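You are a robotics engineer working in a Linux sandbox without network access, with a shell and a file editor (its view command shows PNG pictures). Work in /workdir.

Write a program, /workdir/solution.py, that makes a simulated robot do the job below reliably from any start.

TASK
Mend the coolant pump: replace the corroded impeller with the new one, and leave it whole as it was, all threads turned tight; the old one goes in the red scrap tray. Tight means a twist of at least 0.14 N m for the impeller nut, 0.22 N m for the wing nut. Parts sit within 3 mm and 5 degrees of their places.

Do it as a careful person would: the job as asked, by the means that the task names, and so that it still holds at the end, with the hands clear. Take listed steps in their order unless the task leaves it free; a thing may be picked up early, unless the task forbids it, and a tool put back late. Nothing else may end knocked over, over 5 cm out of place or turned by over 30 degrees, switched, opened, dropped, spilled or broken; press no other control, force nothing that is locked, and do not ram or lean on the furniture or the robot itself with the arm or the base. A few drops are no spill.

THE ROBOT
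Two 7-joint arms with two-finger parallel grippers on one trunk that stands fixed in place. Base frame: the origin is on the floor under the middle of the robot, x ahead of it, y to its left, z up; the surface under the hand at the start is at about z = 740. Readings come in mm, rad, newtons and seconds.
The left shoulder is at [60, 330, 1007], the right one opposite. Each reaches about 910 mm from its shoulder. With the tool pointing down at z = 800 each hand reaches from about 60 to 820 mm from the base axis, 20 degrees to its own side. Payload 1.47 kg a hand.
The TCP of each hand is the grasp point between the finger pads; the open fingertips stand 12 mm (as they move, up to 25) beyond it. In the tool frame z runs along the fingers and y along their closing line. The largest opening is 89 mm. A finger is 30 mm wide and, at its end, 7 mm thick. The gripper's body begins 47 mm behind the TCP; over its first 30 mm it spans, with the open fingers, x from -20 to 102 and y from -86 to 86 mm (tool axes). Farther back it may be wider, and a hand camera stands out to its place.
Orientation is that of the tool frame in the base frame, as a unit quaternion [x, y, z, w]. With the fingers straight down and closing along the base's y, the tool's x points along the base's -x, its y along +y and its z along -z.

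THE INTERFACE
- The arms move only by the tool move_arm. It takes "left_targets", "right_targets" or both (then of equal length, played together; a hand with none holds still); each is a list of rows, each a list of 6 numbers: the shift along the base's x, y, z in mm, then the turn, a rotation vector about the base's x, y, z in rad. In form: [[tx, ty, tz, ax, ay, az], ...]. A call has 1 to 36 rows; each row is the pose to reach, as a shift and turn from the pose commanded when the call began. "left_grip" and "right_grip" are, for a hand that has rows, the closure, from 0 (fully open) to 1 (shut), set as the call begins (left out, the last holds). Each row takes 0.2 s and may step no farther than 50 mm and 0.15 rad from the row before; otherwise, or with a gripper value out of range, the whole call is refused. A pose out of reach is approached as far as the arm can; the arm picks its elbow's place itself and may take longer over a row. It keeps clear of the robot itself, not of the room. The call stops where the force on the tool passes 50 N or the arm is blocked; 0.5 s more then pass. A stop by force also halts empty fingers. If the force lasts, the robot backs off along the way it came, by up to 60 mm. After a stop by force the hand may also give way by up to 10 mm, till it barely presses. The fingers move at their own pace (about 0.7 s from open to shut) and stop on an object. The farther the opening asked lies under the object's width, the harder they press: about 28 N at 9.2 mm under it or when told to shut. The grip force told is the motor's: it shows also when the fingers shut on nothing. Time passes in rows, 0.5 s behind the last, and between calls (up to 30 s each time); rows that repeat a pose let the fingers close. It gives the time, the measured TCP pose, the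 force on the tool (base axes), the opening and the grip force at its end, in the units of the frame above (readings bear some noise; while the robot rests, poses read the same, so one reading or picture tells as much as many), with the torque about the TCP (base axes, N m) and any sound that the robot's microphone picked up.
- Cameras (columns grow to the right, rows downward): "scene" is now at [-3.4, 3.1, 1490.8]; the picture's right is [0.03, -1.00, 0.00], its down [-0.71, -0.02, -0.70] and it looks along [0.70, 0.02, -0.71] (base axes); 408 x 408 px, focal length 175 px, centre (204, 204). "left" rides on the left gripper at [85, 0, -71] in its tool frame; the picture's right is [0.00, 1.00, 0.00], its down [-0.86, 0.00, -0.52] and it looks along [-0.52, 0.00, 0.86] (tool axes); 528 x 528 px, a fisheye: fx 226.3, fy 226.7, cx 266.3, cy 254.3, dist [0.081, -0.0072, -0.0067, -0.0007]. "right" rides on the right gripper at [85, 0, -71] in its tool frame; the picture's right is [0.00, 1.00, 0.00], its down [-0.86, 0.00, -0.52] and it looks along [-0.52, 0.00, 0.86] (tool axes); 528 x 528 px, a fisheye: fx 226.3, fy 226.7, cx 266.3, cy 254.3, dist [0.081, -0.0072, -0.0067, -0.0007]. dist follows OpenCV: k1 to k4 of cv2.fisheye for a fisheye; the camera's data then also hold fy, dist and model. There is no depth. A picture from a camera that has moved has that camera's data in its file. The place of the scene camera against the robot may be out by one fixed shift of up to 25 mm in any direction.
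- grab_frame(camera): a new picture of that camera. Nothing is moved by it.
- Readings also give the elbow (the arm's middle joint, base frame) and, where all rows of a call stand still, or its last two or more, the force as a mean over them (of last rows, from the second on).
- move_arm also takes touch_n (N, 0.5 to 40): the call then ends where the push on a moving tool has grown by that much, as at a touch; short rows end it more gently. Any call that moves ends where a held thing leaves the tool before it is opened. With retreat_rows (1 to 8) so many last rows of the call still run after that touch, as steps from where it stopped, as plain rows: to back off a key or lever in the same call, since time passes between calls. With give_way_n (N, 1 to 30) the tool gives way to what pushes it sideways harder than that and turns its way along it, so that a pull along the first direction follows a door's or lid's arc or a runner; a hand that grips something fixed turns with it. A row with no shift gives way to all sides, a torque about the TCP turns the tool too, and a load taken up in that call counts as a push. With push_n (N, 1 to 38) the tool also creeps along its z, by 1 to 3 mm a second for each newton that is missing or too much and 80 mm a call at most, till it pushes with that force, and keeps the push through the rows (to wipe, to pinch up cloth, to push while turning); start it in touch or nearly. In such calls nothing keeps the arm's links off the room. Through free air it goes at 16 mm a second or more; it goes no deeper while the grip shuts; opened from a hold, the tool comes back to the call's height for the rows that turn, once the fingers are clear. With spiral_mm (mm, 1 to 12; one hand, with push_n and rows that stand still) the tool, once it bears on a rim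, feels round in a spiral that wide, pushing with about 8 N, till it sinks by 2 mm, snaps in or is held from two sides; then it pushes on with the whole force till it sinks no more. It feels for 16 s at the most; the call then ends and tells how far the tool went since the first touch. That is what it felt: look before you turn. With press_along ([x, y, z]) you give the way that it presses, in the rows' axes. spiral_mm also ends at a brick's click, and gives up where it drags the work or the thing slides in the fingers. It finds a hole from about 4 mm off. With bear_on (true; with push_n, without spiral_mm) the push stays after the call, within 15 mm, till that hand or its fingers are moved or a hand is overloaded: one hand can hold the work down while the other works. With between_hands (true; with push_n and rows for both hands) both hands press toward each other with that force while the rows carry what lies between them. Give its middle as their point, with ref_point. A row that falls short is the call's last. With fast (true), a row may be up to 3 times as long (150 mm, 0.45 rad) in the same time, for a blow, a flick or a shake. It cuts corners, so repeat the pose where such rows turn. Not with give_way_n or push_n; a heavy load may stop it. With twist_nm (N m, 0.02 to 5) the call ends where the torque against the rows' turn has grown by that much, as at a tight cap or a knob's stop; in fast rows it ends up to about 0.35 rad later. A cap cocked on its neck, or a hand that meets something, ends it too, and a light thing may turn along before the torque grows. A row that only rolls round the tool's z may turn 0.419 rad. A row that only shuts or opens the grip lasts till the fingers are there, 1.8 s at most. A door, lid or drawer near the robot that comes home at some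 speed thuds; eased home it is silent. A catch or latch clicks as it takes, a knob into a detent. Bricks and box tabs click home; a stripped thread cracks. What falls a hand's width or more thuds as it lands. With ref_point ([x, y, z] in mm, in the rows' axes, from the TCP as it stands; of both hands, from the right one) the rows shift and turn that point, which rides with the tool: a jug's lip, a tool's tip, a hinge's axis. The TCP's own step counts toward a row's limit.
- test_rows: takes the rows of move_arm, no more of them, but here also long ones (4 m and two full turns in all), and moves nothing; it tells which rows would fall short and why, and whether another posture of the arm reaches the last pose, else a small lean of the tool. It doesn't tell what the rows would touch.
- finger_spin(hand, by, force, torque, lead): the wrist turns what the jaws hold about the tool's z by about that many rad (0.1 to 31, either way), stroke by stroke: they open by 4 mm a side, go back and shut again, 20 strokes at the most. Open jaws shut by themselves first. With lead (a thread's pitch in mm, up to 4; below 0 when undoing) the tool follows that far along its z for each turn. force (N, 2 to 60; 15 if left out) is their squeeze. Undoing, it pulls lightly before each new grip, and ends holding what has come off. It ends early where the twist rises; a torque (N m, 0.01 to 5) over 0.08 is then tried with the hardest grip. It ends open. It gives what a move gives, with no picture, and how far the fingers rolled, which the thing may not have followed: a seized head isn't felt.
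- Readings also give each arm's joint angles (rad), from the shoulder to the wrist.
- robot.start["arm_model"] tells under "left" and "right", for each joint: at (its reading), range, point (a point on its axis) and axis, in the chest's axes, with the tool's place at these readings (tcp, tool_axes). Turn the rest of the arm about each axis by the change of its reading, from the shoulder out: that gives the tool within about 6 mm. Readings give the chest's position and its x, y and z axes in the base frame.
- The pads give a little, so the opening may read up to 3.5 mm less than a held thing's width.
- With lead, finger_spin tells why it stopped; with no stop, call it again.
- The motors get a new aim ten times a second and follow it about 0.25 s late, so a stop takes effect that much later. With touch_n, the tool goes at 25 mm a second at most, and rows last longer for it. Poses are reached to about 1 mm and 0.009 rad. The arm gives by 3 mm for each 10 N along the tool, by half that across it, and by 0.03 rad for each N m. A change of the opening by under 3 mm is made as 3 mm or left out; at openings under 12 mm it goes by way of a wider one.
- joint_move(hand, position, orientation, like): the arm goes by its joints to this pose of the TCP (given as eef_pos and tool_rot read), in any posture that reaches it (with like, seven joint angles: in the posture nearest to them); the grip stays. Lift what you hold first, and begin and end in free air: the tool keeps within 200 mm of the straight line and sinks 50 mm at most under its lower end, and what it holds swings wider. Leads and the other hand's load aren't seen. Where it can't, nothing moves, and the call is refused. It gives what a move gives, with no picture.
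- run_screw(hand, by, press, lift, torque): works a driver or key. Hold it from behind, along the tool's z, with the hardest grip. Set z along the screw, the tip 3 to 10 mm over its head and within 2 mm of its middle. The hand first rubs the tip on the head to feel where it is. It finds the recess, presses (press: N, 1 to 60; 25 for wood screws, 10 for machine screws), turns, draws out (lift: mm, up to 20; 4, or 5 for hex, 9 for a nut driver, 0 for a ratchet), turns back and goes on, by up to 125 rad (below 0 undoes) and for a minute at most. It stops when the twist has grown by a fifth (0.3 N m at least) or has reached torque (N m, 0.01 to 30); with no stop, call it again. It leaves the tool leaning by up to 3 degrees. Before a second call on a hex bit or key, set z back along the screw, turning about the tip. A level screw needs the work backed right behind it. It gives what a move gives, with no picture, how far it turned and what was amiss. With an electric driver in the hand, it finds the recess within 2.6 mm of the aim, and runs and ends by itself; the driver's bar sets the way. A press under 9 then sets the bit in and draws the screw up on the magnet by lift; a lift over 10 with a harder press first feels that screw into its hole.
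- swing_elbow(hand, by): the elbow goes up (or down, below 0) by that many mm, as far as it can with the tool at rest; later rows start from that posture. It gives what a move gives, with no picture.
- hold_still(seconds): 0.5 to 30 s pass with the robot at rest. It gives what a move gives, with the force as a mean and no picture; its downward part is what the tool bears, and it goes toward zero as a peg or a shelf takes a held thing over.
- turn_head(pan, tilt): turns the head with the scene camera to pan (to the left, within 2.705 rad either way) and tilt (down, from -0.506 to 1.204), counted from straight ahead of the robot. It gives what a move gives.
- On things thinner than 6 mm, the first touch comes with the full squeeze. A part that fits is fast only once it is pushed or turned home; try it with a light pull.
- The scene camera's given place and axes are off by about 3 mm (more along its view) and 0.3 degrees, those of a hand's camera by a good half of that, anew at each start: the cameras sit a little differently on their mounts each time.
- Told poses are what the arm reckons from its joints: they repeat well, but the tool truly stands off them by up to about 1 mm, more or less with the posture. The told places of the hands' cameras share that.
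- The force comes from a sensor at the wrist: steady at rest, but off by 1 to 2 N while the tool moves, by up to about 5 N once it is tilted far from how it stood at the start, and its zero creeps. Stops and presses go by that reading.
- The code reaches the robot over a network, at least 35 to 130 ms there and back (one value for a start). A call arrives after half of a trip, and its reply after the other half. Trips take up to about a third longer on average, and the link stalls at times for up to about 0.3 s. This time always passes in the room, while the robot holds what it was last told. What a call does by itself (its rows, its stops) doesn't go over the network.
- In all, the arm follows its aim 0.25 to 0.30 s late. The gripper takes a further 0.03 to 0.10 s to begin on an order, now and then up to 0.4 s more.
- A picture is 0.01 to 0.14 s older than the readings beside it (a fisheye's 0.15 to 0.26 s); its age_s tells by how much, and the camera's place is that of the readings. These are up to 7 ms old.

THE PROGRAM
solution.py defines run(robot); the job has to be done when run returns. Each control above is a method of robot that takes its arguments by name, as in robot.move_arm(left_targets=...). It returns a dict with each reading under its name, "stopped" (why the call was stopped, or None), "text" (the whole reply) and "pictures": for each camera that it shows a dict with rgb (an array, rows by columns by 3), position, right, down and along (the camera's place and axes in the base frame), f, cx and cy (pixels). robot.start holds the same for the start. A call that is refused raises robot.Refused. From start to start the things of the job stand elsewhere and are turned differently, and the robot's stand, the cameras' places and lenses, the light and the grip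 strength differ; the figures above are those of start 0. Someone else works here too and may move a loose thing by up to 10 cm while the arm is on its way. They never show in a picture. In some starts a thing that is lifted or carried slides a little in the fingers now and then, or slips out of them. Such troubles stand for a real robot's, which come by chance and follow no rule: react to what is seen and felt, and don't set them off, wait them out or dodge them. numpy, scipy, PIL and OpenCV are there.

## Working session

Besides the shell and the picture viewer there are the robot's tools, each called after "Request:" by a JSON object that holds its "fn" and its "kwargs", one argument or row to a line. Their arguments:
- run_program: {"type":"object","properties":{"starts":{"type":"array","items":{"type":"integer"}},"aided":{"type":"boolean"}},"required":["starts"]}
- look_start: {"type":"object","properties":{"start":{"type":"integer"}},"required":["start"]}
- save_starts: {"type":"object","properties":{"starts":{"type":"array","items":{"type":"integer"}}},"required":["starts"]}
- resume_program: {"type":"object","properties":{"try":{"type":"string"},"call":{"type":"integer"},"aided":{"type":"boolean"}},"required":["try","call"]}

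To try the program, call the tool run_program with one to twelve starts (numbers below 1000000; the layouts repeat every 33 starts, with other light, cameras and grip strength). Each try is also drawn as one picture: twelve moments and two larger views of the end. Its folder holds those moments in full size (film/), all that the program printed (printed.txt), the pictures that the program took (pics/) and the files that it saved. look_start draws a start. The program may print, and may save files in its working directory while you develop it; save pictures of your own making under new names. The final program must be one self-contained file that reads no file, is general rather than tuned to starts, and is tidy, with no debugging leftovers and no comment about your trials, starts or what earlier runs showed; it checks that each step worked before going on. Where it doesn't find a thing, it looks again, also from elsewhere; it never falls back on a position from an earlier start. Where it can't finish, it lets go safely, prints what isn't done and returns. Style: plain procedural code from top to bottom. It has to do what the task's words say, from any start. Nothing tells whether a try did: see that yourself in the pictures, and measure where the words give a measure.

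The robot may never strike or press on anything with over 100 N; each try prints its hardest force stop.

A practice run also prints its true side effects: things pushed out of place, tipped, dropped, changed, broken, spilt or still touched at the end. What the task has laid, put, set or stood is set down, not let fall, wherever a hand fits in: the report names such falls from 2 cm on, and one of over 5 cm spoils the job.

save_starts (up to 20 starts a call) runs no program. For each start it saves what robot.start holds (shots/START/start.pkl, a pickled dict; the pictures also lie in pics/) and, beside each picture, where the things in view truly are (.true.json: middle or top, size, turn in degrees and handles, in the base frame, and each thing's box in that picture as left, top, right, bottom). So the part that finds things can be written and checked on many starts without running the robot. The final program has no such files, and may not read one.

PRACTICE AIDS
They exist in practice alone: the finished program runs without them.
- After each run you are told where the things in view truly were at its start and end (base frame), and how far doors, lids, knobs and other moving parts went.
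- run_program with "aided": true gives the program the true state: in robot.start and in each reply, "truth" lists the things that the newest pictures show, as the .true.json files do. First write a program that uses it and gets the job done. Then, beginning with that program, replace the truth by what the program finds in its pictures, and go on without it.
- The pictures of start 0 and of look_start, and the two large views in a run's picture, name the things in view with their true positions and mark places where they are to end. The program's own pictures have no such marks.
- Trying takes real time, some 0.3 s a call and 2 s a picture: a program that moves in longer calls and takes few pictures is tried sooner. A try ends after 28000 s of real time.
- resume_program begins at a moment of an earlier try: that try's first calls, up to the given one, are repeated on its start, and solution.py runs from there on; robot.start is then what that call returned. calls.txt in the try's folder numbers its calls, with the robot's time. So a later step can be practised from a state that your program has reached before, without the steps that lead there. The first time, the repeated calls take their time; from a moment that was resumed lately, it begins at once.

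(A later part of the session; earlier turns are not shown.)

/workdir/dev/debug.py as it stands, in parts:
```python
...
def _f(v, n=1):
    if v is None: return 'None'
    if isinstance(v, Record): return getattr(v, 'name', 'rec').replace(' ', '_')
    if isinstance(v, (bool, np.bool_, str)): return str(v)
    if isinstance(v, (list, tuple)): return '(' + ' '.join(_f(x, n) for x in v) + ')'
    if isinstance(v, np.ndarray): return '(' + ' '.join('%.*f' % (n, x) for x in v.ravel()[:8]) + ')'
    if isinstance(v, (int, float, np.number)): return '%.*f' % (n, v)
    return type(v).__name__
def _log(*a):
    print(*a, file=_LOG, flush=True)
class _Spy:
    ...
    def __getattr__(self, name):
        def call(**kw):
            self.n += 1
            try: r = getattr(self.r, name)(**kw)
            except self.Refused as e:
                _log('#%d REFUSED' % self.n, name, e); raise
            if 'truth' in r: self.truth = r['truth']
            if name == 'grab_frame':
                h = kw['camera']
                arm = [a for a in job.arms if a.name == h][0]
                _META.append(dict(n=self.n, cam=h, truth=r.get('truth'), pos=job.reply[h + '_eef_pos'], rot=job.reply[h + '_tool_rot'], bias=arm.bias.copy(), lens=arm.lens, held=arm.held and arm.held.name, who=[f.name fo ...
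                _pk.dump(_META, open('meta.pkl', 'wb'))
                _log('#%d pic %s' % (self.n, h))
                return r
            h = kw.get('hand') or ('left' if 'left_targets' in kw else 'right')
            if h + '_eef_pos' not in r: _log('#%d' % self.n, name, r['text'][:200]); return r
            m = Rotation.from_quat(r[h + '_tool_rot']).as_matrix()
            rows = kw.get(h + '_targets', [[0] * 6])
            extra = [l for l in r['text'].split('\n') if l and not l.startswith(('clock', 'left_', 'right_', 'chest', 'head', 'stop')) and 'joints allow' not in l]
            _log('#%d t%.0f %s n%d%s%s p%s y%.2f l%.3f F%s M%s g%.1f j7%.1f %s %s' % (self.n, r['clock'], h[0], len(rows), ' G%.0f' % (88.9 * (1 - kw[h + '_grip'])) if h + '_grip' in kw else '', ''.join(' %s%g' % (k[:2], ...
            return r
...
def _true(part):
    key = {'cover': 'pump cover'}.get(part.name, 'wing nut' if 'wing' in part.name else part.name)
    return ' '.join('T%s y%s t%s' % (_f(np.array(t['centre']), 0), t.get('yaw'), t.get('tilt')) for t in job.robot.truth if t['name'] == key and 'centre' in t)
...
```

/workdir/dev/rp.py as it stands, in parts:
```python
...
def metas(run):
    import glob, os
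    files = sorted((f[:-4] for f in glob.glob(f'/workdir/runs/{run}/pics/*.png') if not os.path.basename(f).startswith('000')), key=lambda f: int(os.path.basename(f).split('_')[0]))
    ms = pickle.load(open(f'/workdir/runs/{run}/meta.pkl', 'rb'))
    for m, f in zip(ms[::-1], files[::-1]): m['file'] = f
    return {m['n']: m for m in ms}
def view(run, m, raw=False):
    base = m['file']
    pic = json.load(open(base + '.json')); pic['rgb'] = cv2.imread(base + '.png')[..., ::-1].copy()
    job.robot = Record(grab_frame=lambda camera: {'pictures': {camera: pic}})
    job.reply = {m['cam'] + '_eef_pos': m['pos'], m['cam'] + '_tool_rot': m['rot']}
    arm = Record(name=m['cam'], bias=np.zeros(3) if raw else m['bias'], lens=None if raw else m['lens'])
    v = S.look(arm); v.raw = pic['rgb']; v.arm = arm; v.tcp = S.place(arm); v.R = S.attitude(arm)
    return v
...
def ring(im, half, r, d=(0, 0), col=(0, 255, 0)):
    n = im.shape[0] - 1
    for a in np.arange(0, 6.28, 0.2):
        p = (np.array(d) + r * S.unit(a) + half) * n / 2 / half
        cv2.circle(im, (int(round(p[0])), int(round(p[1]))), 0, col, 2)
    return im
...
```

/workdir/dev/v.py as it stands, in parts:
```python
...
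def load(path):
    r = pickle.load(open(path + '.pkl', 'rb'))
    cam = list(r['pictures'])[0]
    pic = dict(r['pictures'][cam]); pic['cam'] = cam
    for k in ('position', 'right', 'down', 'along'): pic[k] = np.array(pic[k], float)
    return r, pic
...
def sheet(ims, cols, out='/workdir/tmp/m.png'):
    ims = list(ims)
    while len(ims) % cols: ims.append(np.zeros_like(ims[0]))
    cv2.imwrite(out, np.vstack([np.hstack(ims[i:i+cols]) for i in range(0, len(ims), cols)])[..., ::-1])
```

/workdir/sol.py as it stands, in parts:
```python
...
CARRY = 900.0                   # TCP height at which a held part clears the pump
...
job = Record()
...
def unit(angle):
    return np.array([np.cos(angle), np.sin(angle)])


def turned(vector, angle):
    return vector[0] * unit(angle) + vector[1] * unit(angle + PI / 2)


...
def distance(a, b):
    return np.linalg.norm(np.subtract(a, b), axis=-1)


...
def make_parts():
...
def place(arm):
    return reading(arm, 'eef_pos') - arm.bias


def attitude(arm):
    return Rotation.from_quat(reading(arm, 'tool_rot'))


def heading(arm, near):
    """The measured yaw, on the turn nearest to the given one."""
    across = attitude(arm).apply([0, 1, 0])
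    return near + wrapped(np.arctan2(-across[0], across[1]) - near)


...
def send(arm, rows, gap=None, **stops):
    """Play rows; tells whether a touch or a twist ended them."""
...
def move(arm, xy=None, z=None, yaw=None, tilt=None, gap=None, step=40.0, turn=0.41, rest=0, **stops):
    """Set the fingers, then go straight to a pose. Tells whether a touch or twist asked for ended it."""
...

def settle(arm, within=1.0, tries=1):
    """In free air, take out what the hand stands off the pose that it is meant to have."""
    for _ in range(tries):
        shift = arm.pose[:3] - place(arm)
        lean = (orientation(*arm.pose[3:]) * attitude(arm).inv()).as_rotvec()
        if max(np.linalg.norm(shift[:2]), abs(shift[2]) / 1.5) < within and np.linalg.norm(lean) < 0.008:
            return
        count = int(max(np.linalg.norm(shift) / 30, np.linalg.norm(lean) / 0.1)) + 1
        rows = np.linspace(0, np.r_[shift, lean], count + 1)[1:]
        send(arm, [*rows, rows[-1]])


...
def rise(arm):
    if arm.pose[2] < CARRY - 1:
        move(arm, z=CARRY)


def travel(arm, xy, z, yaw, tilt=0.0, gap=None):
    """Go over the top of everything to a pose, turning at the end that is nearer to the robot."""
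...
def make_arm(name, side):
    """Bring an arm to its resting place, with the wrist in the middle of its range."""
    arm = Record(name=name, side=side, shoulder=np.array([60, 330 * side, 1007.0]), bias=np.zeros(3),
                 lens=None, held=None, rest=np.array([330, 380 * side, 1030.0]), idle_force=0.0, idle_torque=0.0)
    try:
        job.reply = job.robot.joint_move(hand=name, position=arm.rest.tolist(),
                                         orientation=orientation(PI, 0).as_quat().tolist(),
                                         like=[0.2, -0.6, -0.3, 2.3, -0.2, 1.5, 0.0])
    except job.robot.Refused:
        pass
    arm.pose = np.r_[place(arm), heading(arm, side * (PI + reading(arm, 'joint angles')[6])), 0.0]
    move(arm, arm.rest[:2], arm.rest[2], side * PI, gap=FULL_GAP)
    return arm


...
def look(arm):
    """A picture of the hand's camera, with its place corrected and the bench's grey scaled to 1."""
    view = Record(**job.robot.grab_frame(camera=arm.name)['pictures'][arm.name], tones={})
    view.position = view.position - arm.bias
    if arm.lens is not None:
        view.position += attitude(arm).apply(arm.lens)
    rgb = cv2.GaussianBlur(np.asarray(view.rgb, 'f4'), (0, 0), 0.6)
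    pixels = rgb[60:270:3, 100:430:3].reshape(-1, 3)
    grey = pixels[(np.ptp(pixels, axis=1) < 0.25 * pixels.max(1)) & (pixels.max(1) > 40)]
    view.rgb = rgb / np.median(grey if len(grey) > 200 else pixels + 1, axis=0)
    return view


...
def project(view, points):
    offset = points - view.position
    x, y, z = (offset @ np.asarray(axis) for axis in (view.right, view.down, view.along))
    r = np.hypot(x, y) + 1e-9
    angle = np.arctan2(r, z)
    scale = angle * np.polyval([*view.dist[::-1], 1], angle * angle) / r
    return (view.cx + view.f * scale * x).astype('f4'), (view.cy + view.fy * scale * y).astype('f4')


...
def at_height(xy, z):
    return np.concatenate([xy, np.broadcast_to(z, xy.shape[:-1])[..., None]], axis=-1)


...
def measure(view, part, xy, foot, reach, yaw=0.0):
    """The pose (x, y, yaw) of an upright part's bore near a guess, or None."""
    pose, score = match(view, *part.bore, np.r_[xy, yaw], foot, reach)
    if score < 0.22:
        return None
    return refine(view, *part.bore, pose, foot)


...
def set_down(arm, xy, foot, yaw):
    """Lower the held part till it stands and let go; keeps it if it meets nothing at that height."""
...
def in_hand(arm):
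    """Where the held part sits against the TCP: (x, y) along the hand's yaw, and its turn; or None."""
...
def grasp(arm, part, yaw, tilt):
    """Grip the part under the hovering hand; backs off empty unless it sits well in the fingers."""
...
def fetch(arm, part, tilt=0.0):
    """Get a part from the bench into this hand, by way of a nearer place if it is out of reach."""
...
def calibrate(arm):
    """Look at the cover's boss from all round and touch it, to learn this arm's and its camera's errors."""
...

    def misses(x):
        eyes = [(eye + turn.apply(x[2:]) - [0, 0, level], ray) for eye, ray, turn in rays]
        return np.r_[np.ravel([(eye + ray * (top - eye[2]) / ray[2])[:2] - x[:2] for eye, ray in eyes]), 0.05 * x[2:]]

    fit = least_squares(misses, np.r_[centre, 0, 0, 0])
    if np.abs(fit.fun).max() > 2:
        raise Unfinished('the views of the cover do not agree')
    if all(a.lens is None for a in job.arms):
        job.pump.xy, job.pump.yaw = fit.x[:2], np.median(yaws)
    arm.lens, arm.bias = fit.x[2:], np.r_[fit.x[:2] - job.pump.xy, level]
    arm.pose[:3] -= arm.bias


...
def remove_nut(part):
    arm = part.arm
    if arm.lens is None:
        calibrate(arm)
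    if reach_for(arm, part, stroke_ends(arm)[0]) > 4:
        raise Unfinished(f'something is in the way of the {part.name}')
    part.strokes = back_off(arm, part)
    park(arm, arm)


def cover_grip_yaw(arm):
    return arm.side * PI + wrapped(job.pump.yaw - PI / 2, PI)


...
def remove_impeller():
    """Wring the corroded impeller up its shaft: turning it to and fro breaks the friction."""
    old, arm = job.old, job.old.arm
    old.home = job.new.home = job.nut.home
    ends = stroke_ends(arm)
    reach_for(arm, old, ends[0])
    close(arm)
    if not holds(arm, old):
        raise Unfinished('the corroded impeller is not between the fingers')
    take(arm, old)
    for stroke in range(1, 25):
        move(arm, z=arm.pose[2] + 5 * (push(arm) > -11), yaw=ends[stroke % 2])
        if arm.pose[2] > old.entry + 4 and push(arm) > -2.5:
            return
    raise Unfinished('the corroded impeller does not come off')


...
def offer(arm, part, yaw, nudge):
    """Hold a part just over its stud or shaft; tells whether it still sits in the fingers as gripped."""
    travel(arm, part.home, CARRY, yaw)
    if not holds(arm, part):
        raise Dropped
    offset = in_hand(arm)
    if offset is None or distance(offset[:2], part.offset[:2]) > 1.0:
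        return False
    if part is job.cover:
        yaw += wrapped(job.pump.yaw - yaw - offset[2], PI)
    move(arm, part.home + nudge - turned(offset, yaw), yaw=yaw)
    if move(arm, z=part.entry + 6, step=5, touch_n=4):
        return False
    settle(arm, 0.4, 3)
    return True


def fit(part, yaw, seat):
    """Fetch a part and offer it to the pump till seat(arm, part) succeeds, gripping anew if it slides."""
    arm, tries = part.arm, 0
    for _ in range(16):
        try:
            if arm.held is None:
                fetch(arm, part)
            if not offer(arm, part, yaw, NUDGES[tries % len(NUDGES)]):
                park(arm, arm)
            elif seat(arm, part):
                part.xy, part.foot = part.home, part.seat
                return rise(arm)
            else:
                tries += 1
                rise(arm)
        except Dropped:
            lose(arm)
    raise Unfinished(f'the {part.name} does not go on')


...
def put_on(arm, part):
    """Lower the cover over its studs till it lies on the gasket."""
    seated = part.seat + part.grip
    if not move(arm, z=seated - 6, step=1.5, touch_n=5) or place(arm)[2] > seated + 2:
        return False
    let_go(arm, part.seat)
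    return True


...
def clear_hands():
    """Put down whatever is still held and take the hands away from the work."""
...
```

```bash
cd /workdir && cp sol.py dev/sol_v1.py && python3 - <<'E'
import re
s = open('sol.py').read()
def rep(a, b, n=1):
    global s
    assert s.count(a) == n, (a, s.count(a))
    s = s.replace(a, b)
rep('''    arm = Record(name=name, side=side, shoulder=np.array([60, 330 * side, 1007.0]), bias=np.zeros(3),
                 lens=None, held=None, rest=np.array([330, 380 * side, 1030.0]), idle_force=0.0, idle_torque=0.0)
    try:
''', '''    arm = Record(name=name, side=side, shoulder=np.array([60, 330 * side, 1007.0]), bias=np.zeros(3), held=None,
                 rest=np.array([330, 380 * side, 1030.0]), idle_force=0.0, idle_torque=0.0, calibrated=False)
    start = job.robot.start
    camera, to_tool = start['pictures'][name], Rotation.from_quat(start[f'{name}_tool_rot']).inv()
    arm.lens = to_tool.apply(np.subtract(camera['position'], start[f'{name}_eef_pos']))
    arm.lens_axes = to_tool.apply([camera[axis] for axis in ('right', 'down', 'along')])
    try:
''')
rep('''    """A picture of the hand's camera, with its place corrected and the bench's grey scaled to 1."""''',
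    '''    """A picture of the hand's camera, placed by the tool's pose, with the bench's grey scaled to 1."""''')
rep('''    view.position = view.position - arm.bias
    if arm.lens is not None:
        view.position += attitude(arm).apply(arm.lens)
''', '''    view.position, view.axes = place(arm) + attitude(arm).apply(arm.lens), attitude(arm).apply(arm.lens_axes)
''')
rep('''    offset = points - view.position
    x, y, z = (offset @ np.asarray(axis) for axis in (view.right, view.down, view.along))
''', '''    x, y, z = np.moveaxis((points - view.position) @ view.axes.T, -1, 0)
''')
rep('''    if all(a.lens is None for a in job.arms):''', '''    if not any(a.calibrated for a in job.arms):''')
rep('''    arm.lens, arm.bias = fit.x[2:], np.r_[fit.x[:2] - job.pump.xy, level]
''', '''    arm.lens, arm.bias, arm.calibrated = arm.lens + fit.x[2:], np.r_[fit.x[:2] - job.pump.xy, level], True
''')
rep('''    if arm.lens is None:
        calibrate(arm)''', '''    if not arm.calibrated:
        calibrate(arm)''')
open('sol.py', 'w').write(s)
E
cd dev && cat > c3.py <<'E'
from rp import *
import rp
from scipy.spatial.transform import Rotation as R
from scipy.optimize import least_squares
S.make_parts()
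run = '021_start2'; ms = metas(run)
st = json.load(open(f'/workdir/runs/{run}/pics/000_right.json')) if False else None
axes = np.array([[0,1,0],[-.8567,0,-.5158],[-.5158,0,.8567]])
def vw(m, lens, z=0):
    pic = json.load(open(m['file'] + '.json')); pic['rgb'] = cv2.imread(m['file'] + '.png')[..., ::-1].copy()
    job.robot = Record(grab_frame=lambda camera: {'pictures': {camera: pic}})
    job.reply = {m['cam'] + '_eef_pos': m['pos'], m['cam'] + '_tool_rot': m['rot']}
    arm = Record(name=m['cam'], bias=np.array([0, 0, z]), lens=lens, lens_axes=axes)
    return S.look(arm), arm
lens = np.array([85, 0, -71.]); rays = []; level = ms[219]['bias'][2]; print(level)
for n in (11, 16, 21, 26):
    v, arm = vw(ms[n], lens, level)
    p = S.measure(v, job.cover, np.array([585, -100.]), 819, 12)
    rays.append((v.position, np.r_[p[:2], 855] - v.position, S.attitude(arm)))
def miss(x):
    eyes = [(e + t.apply(x[2:]), r) for e, r, t in rays]
    return np.r_[np.ravel([(e + r * (855 - e[2]) / r[2])[:2] - x[:2] for e, r in eyes]), 0.05 * x[2:]]
f = least_squares(miss, np.r_[585, -100, 0, 0, 0]); print(f.x, f.fun)
lens = lens + f.x[2:]
parts = {p.name: p for p in job.parts}
for n, m in ms.items():
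    if m['held'] and 'in_hand' in m['who']:
        v, arm = vw(m, lens, level); part = parts[m['held']]; tcp = S.place(arm); yaw = S.heading(arm, 0)
        p = S.measure(v, part, tcp[:2], tcp[2] - part.grip, 7)
        print(n, part.name, tcp, S.turned(p[:2] - tcp[:2], -yaw), p[:2])
E
python3 c3.py
```

```text
0.6000000000000227
[585.15 -99.83   0.03   0.65  -2.97] [-0.01  0.01  0.12 -0.28 -0.28 -0.13  0.17  0.39  0.    0.03 -0.15]
246 new impeller [ 567.5 -262.2  779.2] [1.84 0.21] [ 566.13 -260.96]
251 new impeller [584.7 -99.9 899.6] [1.82 0.2 ] [ 584.9  -101.72]
264 new impeller [ 466.3 -345.4  778.9] [-1.91  0.19] [ 466.39 -343.49]
269 new impeller [ 584.8 -100.2  900. ] [-1.87  0.18] [584.98 -98.33]
294 impeller nut [ 387.3 -242.2  768.3] [-1.15  0.17] [ 387.41 -241.05]
299 impeller nut [ 585.4 -100.1  900.5] [-1.12  0.13] [585.53 -98.98]
361 cover [386.3 -23.1 777.9] [1.12 0.42] [385.18 -23.52]
365 cover [ 585.4 -100.9  900.4] [1.23 0.52] [ 584.18 -101.42]
377 cover [384.8 -22.7 778. ] [0.27 0.62] [384.53 -23.32]
381 cover [ 585.7 -101.3  900.1] [-0.23  0.33] [ 585.93 -101.63]
394 second wing nut [ 487.3 -243.3  766.7] [0.68 0.49] [ 486.48 -243.1 ]
399 second wing nut [ 585.5 -159.8  900.1] [1.81 0.16] [ 585.66 -161.61]
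412 second wing nut [ 488.1 -243.7  766.4] [-1.03  0.21] [ 487.59 -242.78]
417 second wing nut [ 585.5 -159.9  899.4] [-0.9  0.3] [ 585.8 -159. ]
477 first wing nut [ 427.2 -163.1  766.7] [0.81 0.12] [ 427.37 -162.29]
482 first wing nut [585.2 -39.7 899.4] [1.43 0.22] [585.4  -41.13]
496 first wing nut [ 426.3 -163.2  767.4] [-0.87  0.35] [ 426.6  -162.31]
501 first wing nut [585.  -38.8 900. ] [-0.83  0.35] [585.35 -37.97]
```

```bash
cd /workdir && python3 - <<'E'
s = open('dev/debug.py').read()
s = s.replace("bias=arm.bias.copy(), lens=arm.lens,", "bias=arm.bias.copy(), lens=arm.lens, axes=arm.lens_axes,")
open('dev/debug.py', 'w').write(s)
s = open('dev/rp.py').read()
s = s.replace("bias=np.zeros(3) if raw else m['bias'], lens=None if raw else m['lens'])", "bias=m['bias'], lens=m['lens'], lens_axes=m['axes'])")
open('dev/rp.py', 'w').write(s)
E
cat > dev/t1.py <<'E'
RESUME = ('/workdir/runs/021_start2', 9, 353)
def TEST():
    for a in job.arms:
        a.calibrated = a.lens is not None
        a.lens = np.array([85.03, 0.65, -73.97]); a.lens_axes = np.array([[0,1,0],[-.8567,0,-.5158],[-.5158,0,.8567]])
    part = job.cover; arm = part.arm; part.home = job.nut.home
    fetch(arm, part)
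    yaw = cover_grip_yaw(arm); seated = part.seat + part.grip
    for nudge in ((0, 0), (2.2, 0), (0, 2.2), (-2, -2), (-3.5, 0), (0, -3.5), (1.5, 0), (0, 1.5)):
        _log('---- nudge', nudge)
        travel(arm, part.home, CARRY, yaw)
        off = in_hand(arm)
        if off is None: break
        part.offset = off
        offer(arm, part, yaw, np.array(nudge))
        move(arm, z=seated - 6, step=1.5, touch_n=5)
        if place(arm)[2] > seated + 2:
            send(arm, [[0] * 6] * 3, push_n=9, spiral_mm=5)
            _log(job.reply['text'][-600:])
            arm.pose[:3] = place(arm)
            if place(arm)[2] > seated + 2:
                move(arm, z=seated - 6, step=1.5, touch_n=5)
        _log('   result', _f(place(arm)), _true(part))
        move(arm, z=part.entry + 8, step=3, touch_n=12)
    clear_hands()
E
cat sol.py dev/debug.py dev/t1.py > solution.py
```

```text
(no output)
```

Request:
{"fn": "resume_program", "kwargs": {
  "try": "021_start2",
  "call": 353,
  "aided": true
}}

```text
start 2: the program ran to its end; ended at 777 s after 91 calls; force stops 0; side effects: none; picture: runs/022_start2/film.png
truly, at the start (base frame, mm): new impeller middle [632.0, -209.0, 753.0], turned -175.0 degrees; pump cover middle [585.0, -100.0, 837.0], turned -90.0 degrees; wing nut middle [585.0, -40.0, 836.0], turned -90.0 degrees; wing nut middle [585.0, -160.0, 836.0], turned -90.0 degrees; red scrap tray top [565.0, 54.0, 744.0], turned -50.0 degrees; scrap tray middle [565.0, 54.0, 752.0], turned -50.0 degrees
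truly, at the end (base frame, mm): new impeller middle [585.0, -100.0, 818.0], turned -34.0 degrees; pump cover middle [388.0, -21.0, 758.0], turned -92.0 degrees; impeller nut middle [585.0, -100.0, 837.0], turned 78.0 degrees; wing nut middle [426.0, -161.0, 750.0], turned -95.0 degrees; wing nut middle [486.0, -242.0, 750.0], turned -57.0 degrees; corroded impeller middle [568.0, 54.0, 757.0], turned 40.0 degrees; red scrap tray top [565.0, 54.0, 744.0], turned -50.0 degrees
```

```bash
cd /workdir && ls runs | tail -3 && grep -v "<< match" runs/022_start2/log.txt | grep -v "^#.* n[0-9] p\|pic right\|<< measure\|cover_yaw" | cut -c1-330 | tail -120
```

```text
019_start130
021_start2
022_start2
---- nudge (2.2, 0)
  << in_hand(right) = (-0.080 0.317 7.848) T(585 -101 880) y-90.0 t0
>> offer (right cover -3.1 (2.2 0.0))
  << in_hand(right) = (-0.158 0.282 7.847) T(585 -101 880) y-90.0 t0
#378 t662 r n4 to4 p(587.0 -100.5 881.4) y-3.13 l0.000 F(-0.4 0.2 -1.4) M(-0.02 -0.06 0.01) g35.9 j7-0.1  
  << offer(right cover) = True 
#380 t666 r n20 to5 p(586.8 -99.1 870.3) y-3.13 l0.006 F(-2.4 0.7 -0.8) M(-0.10 -0.01 0.00) g35.9 j7-0.2 STOP:stopped in row 10 (right hand): the force on the tool change 
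rce: [-2.51, 0.32, 2.63]
right_moment: [0.02, -0.09, 0.03]
right_finger_gap: 35.9
right_finger_force: 28.0
right_joint angles: [-1.791, -0.962, 1.855, 1.688, 0.967, 1.264, -0.152]
right_elbow: [163.8, -97.9, 1163.2]
right joints allow a turn about the tool's z of: [3.316, -3.316]
the right tool went since the first touch: [-0.8, 0.0, -13.4]
chest position: [0.0, -0.0, 1007.0]
chest axes: [[1.0, 0.0, 0.0], [0.0, 1.0, 0.0], [0.0, 0.0, 1.0]]
head pan, tilt: [-0.044, 0.771]
stopped in row 3 (right hand): it sank and bears again, or is held from two sides; the commanded pose is now the measured one
   result (586.2 -99.2 856.4) T(586 -100 837) y-90.0 t0
#382 t671 r n9 to12 p(586.2 -99.2 883.5) y3.14 l0.007 F(-0.4 0.5 -1.9) M(-0.07 -0.06 0.00) g35.9 j7-0.1  
---- nudge (0, 2.2)
  << in_hand(right) = (1.673 0.334 7.851) T(585 -100 880) y-90.0 t0
>> offer (right cover -3.1 (0.0 2.2))
  << in_hand(right) = (1.659 0.360 7.851) T(585 -100 880) y-90.0 t0
#388 t676 r n4 to4 p(587.1 -97.8 881.1) y3.14 l0.006 F(-0.4 0.2 -1.5) M(-0.03 -0.05 0.00) g35.9 j7-0.1  
  << offer(right cover) = True 
#392 t682 r n20 to5 p(586.8 -97.7 870.7) y-3.14 l0.006 F(-0.4 -0.8 -0.9) M(-0.09 -0.05 0.01) g35.9 j7-0.1 STOP:stopped in row 11 (right hand): the force on the tool change 
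e: [-1.59, -1.41, 3.37]
right_moment: [-0.1, -0.01, -0.02]
right_finger_gap: 35.9
right_finger_force: 27.6
right_joint angles: [-1.792, -0.96, 1.859, 1.684, 0.962, 1.265, -0.148]
right_elbow: [163.9, -98.0, 1163.1]
right joints allow a turn about the tool's z of: [3.316, -3.316]
the right tool went since the first touch: [-1.0, -1.2, -13.9]
chest position: [0.0, -0.0, 1007.0]
chest axes: [[1.0, 0.0, 0.0], [0.0, 1.0, 0.0], [0.0, 0.0, 1.0]]
head pan, tilt: [-0.044, 0.771]
stopped in row 3 (right hand): it sank and bears again, or is held from two sides; the commanded pose is now the measured one
   result (585.9 -98.9 856.3) T(585 -99 837) y-90.0 t0
#394 t687 r n9 to12 p(585.8 -98.6 883.1) y3.14 l0.008 F(0.0 0.6 -1.6) M(-0.07 0.00 0.01) g35.9 j7-0.1  
---- nudge (-2, -2)
  << in_hand(right) = (1.056 0.566 7.861) T(584 -99 880) y-90.0 t0
>> offer (right cover -3.1 (-2.0 -2.0))
  << in_hand(right) = (1.059 0.544 7.858) T(584 -100 880) y-90.0 t0
#401 t693 r n4 to4 p(583.8 -100.7 881.0) y-3.14 l0.002 F(-0.1 0.7 -1.8) M(-0.10 -0.03 0.01) g35.9 j7-0.1  
  << offer(right cover) = True 
#405 t699 r n20 to5 p(583.8 -100.5 870.7) y-3.14 l0.006 F(0.8 1.8 -0.8) M(-0.01 -0.10 0.03) g35.9 j7-0.1 STOP:stopped in row 11 (right hand): the force on the tool change 
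 force: [0.19, 1.93, 2.98]
right_moment: [-0.06, 0.03, 0.0]
right_finger_gap: 35.9
right_finger_force: 28.1
right_joint angles: [-1.805, -0.958, 1.866, 1.676, 0.958, 1.276, -0.145]
right_elbow: [166.0, -99.9, 1162.8]
right joints allow a turn about the tool's z of: [3.316, -3.316]
the right tool went since the first touch: [0.9, 1.1, -13.6]
chest position: [0.0, -0.0, 1007.0]
chest axes: [[1.0, 0.0, 0.0], [0.0, 1.0, 0.0], [0.0, 0.0, 1.0]]
head pan, tilt: [-0.044, 0.771]
stopped in row 3 (right hand): it sank and bears again, or is held from two sides; the commanded pose is now the measured one
   result (585.8 -99.7 856.1) T(585 -100 837) y-90.0 t0
#407 t705 r n9 to12 p(585.9 -99.4 883.8) y3.14 l0.006 F(-0.2 0.4 -1.6) M(-0.04 -0.04 0.00) g35.9 j7-0.1  
---- nudge (-3.5, 0)
  << in_hand(right) = (2.435 0.470 7.859) T(584 -100 881) y-90.0 t0
>> offer (right cover -3.1 (-3.5 0.0))
  << in_hand(right) = (2.414 0.491 7.858) T(584 -100 881) y-89.0 t1
#414 t711 r n4 to4 p(584.1 -98.8 881.3) y-3.14 l0.004 F(-0.2 0.9 -1.6) M(-0.13 -0.04 0.00) g35.9 j7-0.1  
  << offer(right cover) = True 
#418 t717 r n20 to5 p(585.0 -99.4 865.3) y3.14 l0.002 F(4.1 0.8 -3.5) M(-0.04 -0.22 0.02) g35.9 j7-0.1 STOP:stopped in row 13 (right hand): the force on the tool change 
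_eef_pos: [584.9, -99.2, 854.0]
right_tool_rot: [1.0, 0.019, -0.008, 0.002]
right_ft_force: [5.7, -5.6, 6.0]
right_mean force: [0.9, 0.79, 5.29]
right_moment: [-0.01, -0.06, 0.29]
right_finger_gap: 35.9
right_finger_force: 27.9
right_joint angles: [-1.812, -0.955, 1.88, 1.672, 0.949, 1.276, -0.182]
right_elbow: [168.1, -101.1, 1163.0]
right joints allow a turn about the tool's z of: [3.316, -3.142]
the right tool went since the first touch: [0.6, 0.2, -2.5]
chest position: [0.0, -0.1, 1007.0]
chest axes: [[1.0, 0.0, 0.0], [0.0, 1.0, 0.0001], [0.0, -0.0001, 1.0]]
head pan, tilt: [-0.044, 0.771]
   result (584.9 -99.2 853.4) T(584 -100 837) y-90.0 t0
#420 t738 r n10 to12 p(580.7 -96.1 877.3) y-3.11 l0.029 F(0.8 -2.2 -2.1) M(-0.17 -0.09 0.01) g35.9 j7-0.2  
---- nudge (0, -3.5)
  << in_hand(right) = (5.649 0.112 7.896) T(585 -100 883) y-92.0 t9
>> offer (right cover -3.1 (0.0 -3.5))
  << in_hand(right) = (5.605 0.098 7.879) T(585 -100 884) y-92.0 t9
#427 t744 r n4 to4 p(590.2 -103.2 881.9) y3.13 l0.003 F(-0.7 0.4 -1.6) M(-0.05 -0.10 0.01) g35.9 j7-0.1  
  << offer(right cover) = True 
#429 t747 r n20 to5 p(590.9 -103.5 879.7) y3.12 l0.003 F(-0.7 0.6 -1.9) M(-0.08 -0.10 0.01) g35.9 j7-0.1 STOP:stopped in row 5 (right hand): the force on the tool changed 
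: [-0.83, -0.11, 5.64]
right_moment: [-0.08, -0.04, 0.01]
right_finger_gap: 35.9
right_finger_force: 27.7
right_joint angles: [-1.801, -0.946, 1.852, 1.662, 0.939, 1.286, -0.112]
right_elbow: [165.1, -102.1, 1166.1]
right joints allow a turn about the tool's z of: [3.316, -3.316]
the right tool went since the first touch: [-3.4, 3.9, -10.6]
chest position: [0.0, -0.0, 1007.0]
chest axes: [[1.0, 0.0, 0.0], [0.0, 1.0, 0.0], [0.0, 0.0, 1.0]]
head pan, tilt: [-0.044, 0.771]
stopped in row 3 (right hand): it sank and bears again, or is held from two sides; the commanded pose is now the measured one
#431 t758 r n12 to5 p(587.9 -99.1 868.3) y3.12 l0.008 F(-0.1 0.1 -0.2) M(-0.01 -0.05 0.05) g35.9 j7-0.1 STOP:stopped in row 4 (right hand): the force on the tool changed 
   result (587.9 -99.1 867.7) T(590 -100 852) y-95.0 t11
#432 t760 r n6 to12 p(588.5 -99.6 883.5) y3.12 l0.010 F(-0.3 0.3 -1.9) M(-0.04 -0.05 0.01) g35.9 j7-0.1  
---- nudge (1.5, 0)
  << in_hand(right) = None T(587 -100 884) y-93.0 t11
#436 t763 r n2 to6 p(585.3 -100.2 905.4) y-3.13 l0.000 F(-0.3 0.9 -1.6) M(-0.12 -0.05 0.01) g35.9 j7-0.1  
>> park (right right)
  << free_spot(right cover right) = ((385.85 -21.31) -3.14) 
>> set_down (right (385.9 -21.3) 740.0 -3.1)
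#439 t769 r n7 to4 p(385.9 -21.4 791.1) y3.14 l0.000 F(-0.4 0.3 -2.0) M(-0.04 -0.08 0.01) g35.9 j70.0  
#440 t771 r n10 to3 p(386.0 -21.5 782.1) y-3.14 l0.002 F(-0.5 0.6 -0.3) M(-0.04 -0.09 0.02) g35.9 j70.0 STOP:stopped in row 7 (right hand): the force on the tool changed 
#441 t772 r n1 G56 p(386.1 -21.5 782.1) y3.14 l0.002 F(-0.1 0.4 -0.1) M(-0.06 -0.02 0.01) g55.9 j70.0  
  << set_down(right) = True 
  << park(right right) = None 
#444 t777 r n10 p(329.9 -380.1 1030.7) y3.14 l0.002 F(-0.1 0.6 -0.2) M(-0.07 -0.02 0.01) g55.9 j7-0.6  
```

```bash
cd /workdir && python3 - <<'E'
s = open('sol.py').read()
def rep(a, b, n=1):
    global s
    assert s.count(a) == n, (a, s.count(a))
    s = s.replace(a, b)
rep('''def settle(arm, within=1.0, tries=1):''', '''def settle(arm, tries=1):''')
rep('''abs(shift[2]) / 1.5) < within and''', '''abs(shift[2]) / 1.5) < 0.9 and''')
rep('''    settle(arm, 0.4, 3)''', '''    settle(arm, 3)''')
rep('''distance(offset[:2], part.offset[:2]) > 1.0:''', '''distance(offset[:2], part.offset[:2]) > 1.4:''')
rep('''    old.home = job.new.home = job.nut.home
''', '''    old.home = job.new.home = job.cover.home = job.nut.home
''')
rep('''    """Lower the cover over its studs till it lies on the gasket."""
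    seated = part.seat + part.grip
    if not move(arm, z=seated - 6, step=1.5, touch_n=5) or place(arm)[2] > seated + 2:
        return False
''', '''    """Lower the cover over its studs till it lies on the gasket; feel round if it bears on their tips."""
    seated = part.seat + part.grip
    if not move(arm, z=seated - 6, step=1.5, touch_n=5):
        return False
    if part.entry - 6.5 < place(arm)[2] < part.entry:
        send(arm, np.zeros((3, 6)), push_n=9, spiral_mm=4)
        arm.pose[:4] = [*place(arm), heading(arm, arm.pose[3])]
    if place(arm)[2] > seated + 2:
        return False
''')
rep('''                tries += 1
                rise(arm)
''', '''                tries += 1
                move(arm, z=part.entry + 8, step=3, touch_n=12)
''')
open('sol.py', 'w').write(s)
E
cat sol.py dev/debug.py > solution.py
cat > dev/sum.sh <<'E'
#!/bin/bash
# short digest of a run's log
for r in "$@"; do echo "##### $r"; cat /workdir/runs/$r/printed.txt | tail -5
grep -v "^#\|<< match\|<< measure\|<< cover_yaw\|^>> grasp\|^>> set_down\|^>> offer\|^>> park\|<< park\|<< fetch\|>> tighten\|>> screw_on\|>> back_off\|free_spot\|set_down(.*True\|grasp(.*True\|offer(.*True\|>> calibrate\|>> put_on\|>> press_on" /workdir/runs/$r/log.txt | cut -c1-150
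grep "REFUSED\|passed its limit\|left the tool\|blocked\|reach" /workdir/runs/$r/log.txt | cut -c1-260 | head; done
E
chmod +x dev/sum.sh
```

```text
(no output)
```

Request:
{"fn": "run_program", "kwargs": {
  "starts": [172,169],
  "aided": true
}}

```text
start 172: the program ran to its end; ended at 914 s after 519 calls; force stops 0; side effects: none; picture: runs/023_start172/film.png
truly, at the start (base frame, mm): new impeller middle [696.0, -188.0, 753.0], turned -115.0 degrees; pump cover middle [685.0, -50.0, 837.0], turned -90.0 degrees; wing nut middle [685.0, 10.0, 836.0], turned -90.0 degrees; wing nut middle [685.0, -110.0, 836.0], turned -90.0 degrees; red scrap tray top [724.0, 101.0, 744.0], turned 53.0 degrees
truly, at the end (base frame, mm): pump cover middle [685.0, -50.0, 837.0], turned -90.0 degrees; impeller nut middle [685.0, -50.0, 837.0], turned -98.0 degrees; wing nut middle [685.0, 10.0, 836.0], turned -69.0 degrees; wing nut middle [685.0, -110.0, 836.0], turned 96.0 degrees; corroded impeller middle [721.0, 109.0, 757.0], turned -147.0 degrees; red scrap tray top [724.0, 101.0, 744.0], turned 53.0 degrees
The pump is mended and the corroded impeller lies in the scrap tray.

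start 169: the program ran to its end; ended at 931 s after 522 calls; force stops 0; side effects: none; picture: runs/023_start169/film.png
truly, at the start (base frame, mm): new impeller middle [747.0, -65.0, 753.0], turned 123.0 degrees; pump cover middle [585.0, -50.0, 837.0], turned -90.0 degrees; wing nut middle [585.0, 10.0, 836.0], turned -90.0 degrees; wing nut middle [585.0, -110.0, 836.0], turned -90.0 degrees; red scrap tray top [670.0, 180.0, 744.0], turned -90.0 degrees
truly, at the end (base frame, mm): pump cover middle [586.0, -50.0, 837.0], turned -90.0 degrees; impeller nut middle [585.0, -50.0, 837.0], turned -91.0 degrees; wing nut middle [585.0, 10.0, 836.0], turned 122.0 degrees; wing nut middle [585.0, -110.0, 836.0], turned 103.0 degrees; corroded impeller middle [672.0, 181.0, 757.0], turned -34.0 degrees; red scrap tray top [670.0, 180.0, 744.0], turned -90.0 degrees
The pump is mended and the corroded impeller lies in the scrap tray.
```

```bash
cd /workdir && dev/sum.sh 023_start172 023_start169
```

```text
##### 023_start172
The pump is mended and the corroded impeller lies in the scrap tray.
==== STEP 0 find the pump, the new impeller and the tray (call 0, t0)
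  << spot(cover) = True (686.1 -49.4) T(685 -50 837) y-90.0 t0
  << spot_tray() = True (727.7 101.4) A15154 [724.0, 101.0, 744.0]
  << spot(new_impeller) = True (698.1 -186.2) T(696 -188 753) y-115.0 t0
  << calibrate(right) = None pump (685.17 -49.98) -1.5692 lens (84.92 -0.29 -70.45) bias (0.00 0.00 0.10)
==== STEP 1 take off the first wing nut (call 28, t41)
  << calibrate(left) = None pump (685.17 -49.98) -1.5692 lens (82.73 -0.05 -72.79) bias (-0.20 -0.08 0.20)
  << back_off(left first_wing_nut) = 12.00 home (685.13 10.09)
==== STEP 2 take off the second wing nut (call 102, t173)
  << back_off(right second_wing_nut) = 12.00 home (685.09 -109.82)
==== STEP 3 take off the cover (call 153, t281)
==== STEP 4 take off the impeller nut (call 167, t305)
  << back_off(right impeller_nut) = 12.00 home (685.17 -49.78)
==== STEP 5 pull the corroded impeller (call 217, t406)
==== STEP 6 put it in the scrap tray (call 231, t435)
  << tray_place(right) = None 
  << tray_place(left) = ((720.70 108.35) 4.12 0.00) 
  << tray_place(left) = ((720.70 108.35) 4.12 0.00) 
>> fetch (left corroded_impeller 0.0)
  << inspect(corroded_impeller) = True (565.0 108.4) T(565 109 753) y-109.0 t0
  << tray_place(left) = ((720.70 108.35) 4.12 0.00) 
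  << spot_tray() = True (726.4 103.6) A13836 [724.0, 101.0, 744.0]
  << spot_tray() = True (724.1 101.1) A15318 [724.0, 101.0, 744.0]
  << lies_in_tray() = True 
==== STEP 7 fit the new impeller (call 264, t481)
>> fetch (right new_impeller)
  << inspect(new_impeller) = True (696.0 -188.2) T(696 -188 753) y-115.0 t0
  << in_hand(right) = (1.904 -0.192 4.900) T(697 -188 753) y-115.0 t0
  << in_hand(right) = (1.980 -0.225 4.900) T(685 -51 874) y76.0 t0
  << press_on(right new_impeller) = True 
==== STEP 8 tighten the impeller nut (call 293, t530)
>> fetch (right impeller_nut)
  << inspect(impeller_nut) = True (443.8 -70.1) T(444 -70 747) y-91.0 t0
  << in_hand(right) = (0.578 -0.170 3.250) T(444 -70 747) y-91.0 t0
  << in_hand(right) = (0.725 -0.157 3.250) T(685 -50 879) y92.0 t0
  << tighten(right impeller_nut) = True 
  << screw_on(right impeller_nut) = True 
==== STEP 9 fit the cover (call 358, t636)
>> fetch (right cover)
  << inspect(cover) = True (564.5 -250.7) T(565 -250 758) y-90.0 t0
  << in_hand(right) = (-0.823 -0.039 1.563) T(565 -251 758) y-90.0 t0
  << in_hand(right) = (-0.783 -0.087 1.561) T(685 -50 880) y-90.0 t0
  << put_on(right cover) = True 
==== STEP 10 tighten one wing nut (call 375, t659)
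>> fetch (right second_wing_nut)
  << inspect(second_wing_nut) = True (525.3 -110.5) T(525 10 750) y-97.0 t0 T(525 -110 750) y-94.0 t0
  << in_hand(right) = (1.400 0.016 2.742) T(525 10 750) y-97.0 t0 T(525 -109 750) y-82.0 t0
  << in_hand(right) = (1.868 -0.239 2.742) T(525 10 750) y-97.0 t0 T(685 -113 883) y72.0 t1
  << tighten(right second_wing_nut) = True 
  << screw_on(right second_wing_nut) = True 
==== STEP 11 tighten the other wing nut (call 444, t778)
>> fetch (left first_wing_nut)
  << inspect(first_wing_nut) = True (525.3 10.0) T(525 10 750) y-97.0 t0 T(685 -110 836) y96.0 t0
  << in_hand(left) = (0.304 -0.244 0.400) T(525 10 750) y-97.0 t0 T(685 -110 836) y96.0 t0
  << in_hand(left) = (0.364 -0.148 0.400) T(686 10 883) y-77.0 t0 T(685 -110 836) y96.0 t0
  << tighten(left first_wing_nut) = True 
  << screw_on(left first_wing_nut) = True 
==== STEP 12 check the work (call 510, t897)
  << spot_tray() = True (724.2 101.2) A15206 [724.0, 101.0, 744.0]
  << lies_in_tray() = True 
#35 t53 l n3 p(659.5 -49.5 898.7) y1.57 l0.003 F(-0.1 0.0 -0.1) M(0.00 -0.02 -0.01) g88.8 j7-1.0  left hand out of reach, approached as far as the arm can: row 3 (row 3: the arm is stretched; short by 27.0 mm and 0.0 rad)
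#37 t55 l n2 p(660.8 -49.7 896.6) y1.56 l0.003 F(-0.2 0.0 0.0) M(0.00 -0.02 0.00) g88.8 j7-1.0  left hand out of reach, approached as far as the arm can: row 1 (row 1: the arm is stretched; short by 26.0 mm and 0.0 rad)
#43 t61 l n2 p(660.9 -48.4 896.3) y-1.58 l0.003 F(-0.1 -0.2 0.0) M(0.03 -0.01 0.00) g88.8 j72.1  left hand out of reach, approached as far as the arm can: row 1 (row 1: the arm is stretched; short by 26.0 mm and 0.0 rad)
#49 t66 l n2 p(661.9 -48.5 896.3) y3.14 l0.003 F(0.0 -0.4 0.0) M(0.05 0.03 -0.01) g88.8 j70.6  left hand out of reach, approached as far as the arm can: row 1 (row 1: the arm is stretched; short by 26.0 mm and 0.0 rad)
##### 023_start169
The pump is mended and the corroded impeller lies in the scrap tray.
==== STEP 0 find the pump, the new impeller and the tray (call 0, t0)
  << spot(cover) = True (586.7 -47.1) T(585 -50 837) y-90.0 t0
  << spot_tray() = True (671.9 182.3) A15174 [670.0, 180.0, 744.0]
  << spot(new_impeller) = True (746.6 -63.3) T(747 -65 753) y123.0 t0
  << calibrate(right) = None pump (585.30 -50.18) -1.5709 lens (85.89 0.46 -72.25) bias (0.00 0.00 0.20)
==== STEP 1 take off the first wing nut (call 29, t42)
  << back_off(right first_wing_nut) = 12.00 home (585.07 10.04)
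==== STEP 2 take off the second wing nut (call 77, t144)
  << back_off(right second_wing_nut) = 12.00 home (585.25 -109.94)
==== STEP 3 take off the cover (call 126, t249)
==== STEP 4 take off the impeller nut (call 140, t271)
  << back_off(right impeller_nut) = 12.00 home (585.22 -50.02)
==== STEP 5 pull the corroded impeller (call 189, t373)
==== STEP 6 put it in the scrap tray (call 204, t403)
  << tray_place(right) = None 
  << tray_place(left) = ((671.90 182.29) 2.43 0.00) 
  << tray_place(left) = ((671.90 182.29) 2.43 0.00) 
>> fetch (left corroded_impeller 0.0)
  << inspect(corroded_impeller) = True (507.2 132.0) T(505 131 753) y-71.0 t0
  << tray_place(left) = ((671.90 182.29) 3.86 0.00) 
  << spot_tray() = True (668.7 180.1) A12856 [670.0, 180.0, 744.0]
  << spot_tray() = True (671.2 182.5) A14402 [670.0, 180.0, 744.0]
  << lies_in_tray() = True 
==== STEP 7 fit the new impeller (call 237, t449)
>> fetch (right new_impeller)
  << inspect(new_impeller) = True (746.9 -66.0) T(747 -65 753) y123.0 t0
  << inspect(new_impeller) = True (464.9 -290.4) T(465 -290 753) y124.0 t0
  << in_hand(right) = (-0.102 0.087 2.300) T(465 -290 753) y124.0 t0
  << in_hand(right) = (-0.050 0.072 2.300) T(586 -50 873) y165.0 t0
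  << press_on(right new_impeller) = True 
==== STEP 8 tighten the impeller nut (call 284, t524)
>> fetch (right impeller_nut)
  << inspect(impeller_nut) = True (385.7 -190.1) T(385 -191 747) y-85.0 t0
  << in_hand(right) = (-0.391 0.260 3.250) T(386 -191 747) y-85.0 t1
  << in_hand(right) = (-0.274 0.165 3.250) T(584 -49 879) y98.0 t1
  << tighten(right impeller_nut) = True 
  << screw_on(right impeller_nut) = True 
==== STEP 9 fit the cover (call 350, t633)
>> fetch (right cover)
  << inspect(cover) = True (385.1 28.8) T(386 29 758) y-90.0 t0
  << in_hand(right) = (0.265 0.599 1.573) T(385 28 758) y-90.0 t0
  << in_hand(right) = (0.292 0.587 1.569) T(585 -50 879) y-90.0 t0
  << put_on(right cover) = True 
==== STEP 10 tighten one wing nut (call 367, t660)
>> fetch (right second_wing_nut)
  << inspect(second_wing_nut) = True (486.3 -192.0) T(425 -112 750) y-93.0 t0 T(486 -191 750) y-56.0 t0
  << in_hand(right) = (0.552 0.399 3.142) T(425 -112 750) y-93.0 t0 T(485 -192 750) y-56.0 t0
  << in_hand(right) = (1.722 0.118 3.142) T(425 -112 750) y-93.0 t0 T(585 -112 883) y83.0 t0
  << tighten(right second_wing_nut) = True 
  << screw_on(right second_wing_nut) = True 
==== STEP 11 tighten the other wing nut (call 432, t779)
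>> fetch (right first_wing_nut)
  << inspect(first_wing_nut) = True (424.9 -112.4) T(425 -112 750) y-93.0 t0 T(585 -110 836) y103.0 t0
  << in_hand(right) = (-0.779 -0.129 3.542) T(425 -112 750) y-93.0 t0 T(585 -110 836) y103.0 t0
  << in_hand(right) = (0.823 0.296 3.542) T(585 10 883) y107.0 t0 T(585 -110 836) y103.0 t0
  << offer(right first_wing_nut) = False 
>> fetch (right first_wing_nut)
  << inspect(first_wing_nut) = True (424.9 -110.2) T(425 -110 750) y110.0 t0 T(585 -110 836) y103.0 t0
  << in_hand(right) = (0.110 0.235 3.542) T(425 -110 750) y110.0 t0 T(585 -110 836) y103.0 t0
  << in_hand(right) = (0.317 0.321 3.542) T(585 10 883) y107.0 t0 T(585 -110 836) y103.0 t0
  << tighten(right first_wing_nut) = True 
  << screw_on(right first_wing_nut) = True 
==== STEP 12 check the work (call 512, t914)
  << spot_tray() = True (671.2 182.1) A14668 [670.0, 180.0, 744.0]
  << lies_in_tray() = True 
```

View /workdir/runs/023_start172/film.png

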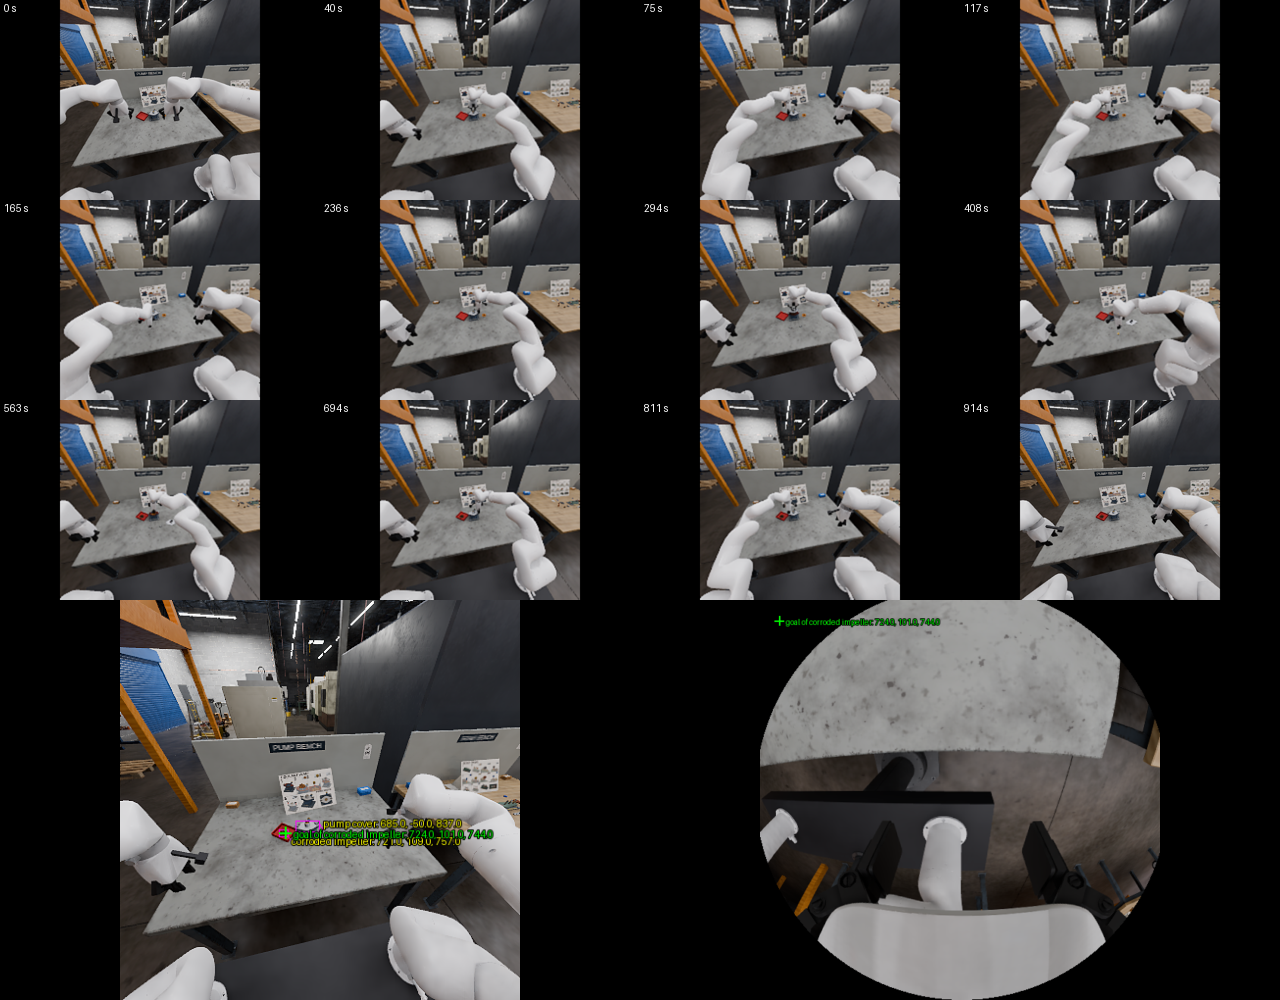

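```bash
cd /workdir/dev && cat > c4.py <<'E'
from rp import *
S.make_parts(); parts = {p.name: p for p in job.parts}
ims = []
for run in ('023_start172', '023_start169'):
    for n, m in metas(run).items():
        if m['held'] and 'wing' in m['held'] and 'in_hand' in m['who']:
            v = view(run, m); part = parts[m['held']]; tcp = v.tcp; yaw = S.heading(v.arm, 0)
            p = S.measure(v, part, tcp[:2], tcp[2] - part.grip, 7)
            g = np.linspace(-20, 20, 301); X, Y = np.meshgrid(g, g)
            xy = tcp[:2] + (-Y)[..., None] * -S.unit(yaw) + X[..., None] * S.unit(yaw + np.pi / 2)
            im = cv2.remap(v.raw, *S.project(v, S.at_height(xy, tcp[2] - part.grip + 11)), cv2.INTER_CUBIC)
            o = S.turned(p[:2] - tcp[:2], -yaw)
            ring(im, 20, 4.2, (o[1], o[0])); ring(im, 20, 8, (o[1], o[0]), (255, 0, 0))
            cv2.putText(im, '%d z%.0f %.1f %.1f' % (n, tcp[2], *o), (3, 14), 0, 0.5, (255, 255, 0), 1)
            ims.append(im)
sheet(ims, 4)
E
python3 c4.py
```

```text
(no output)
```

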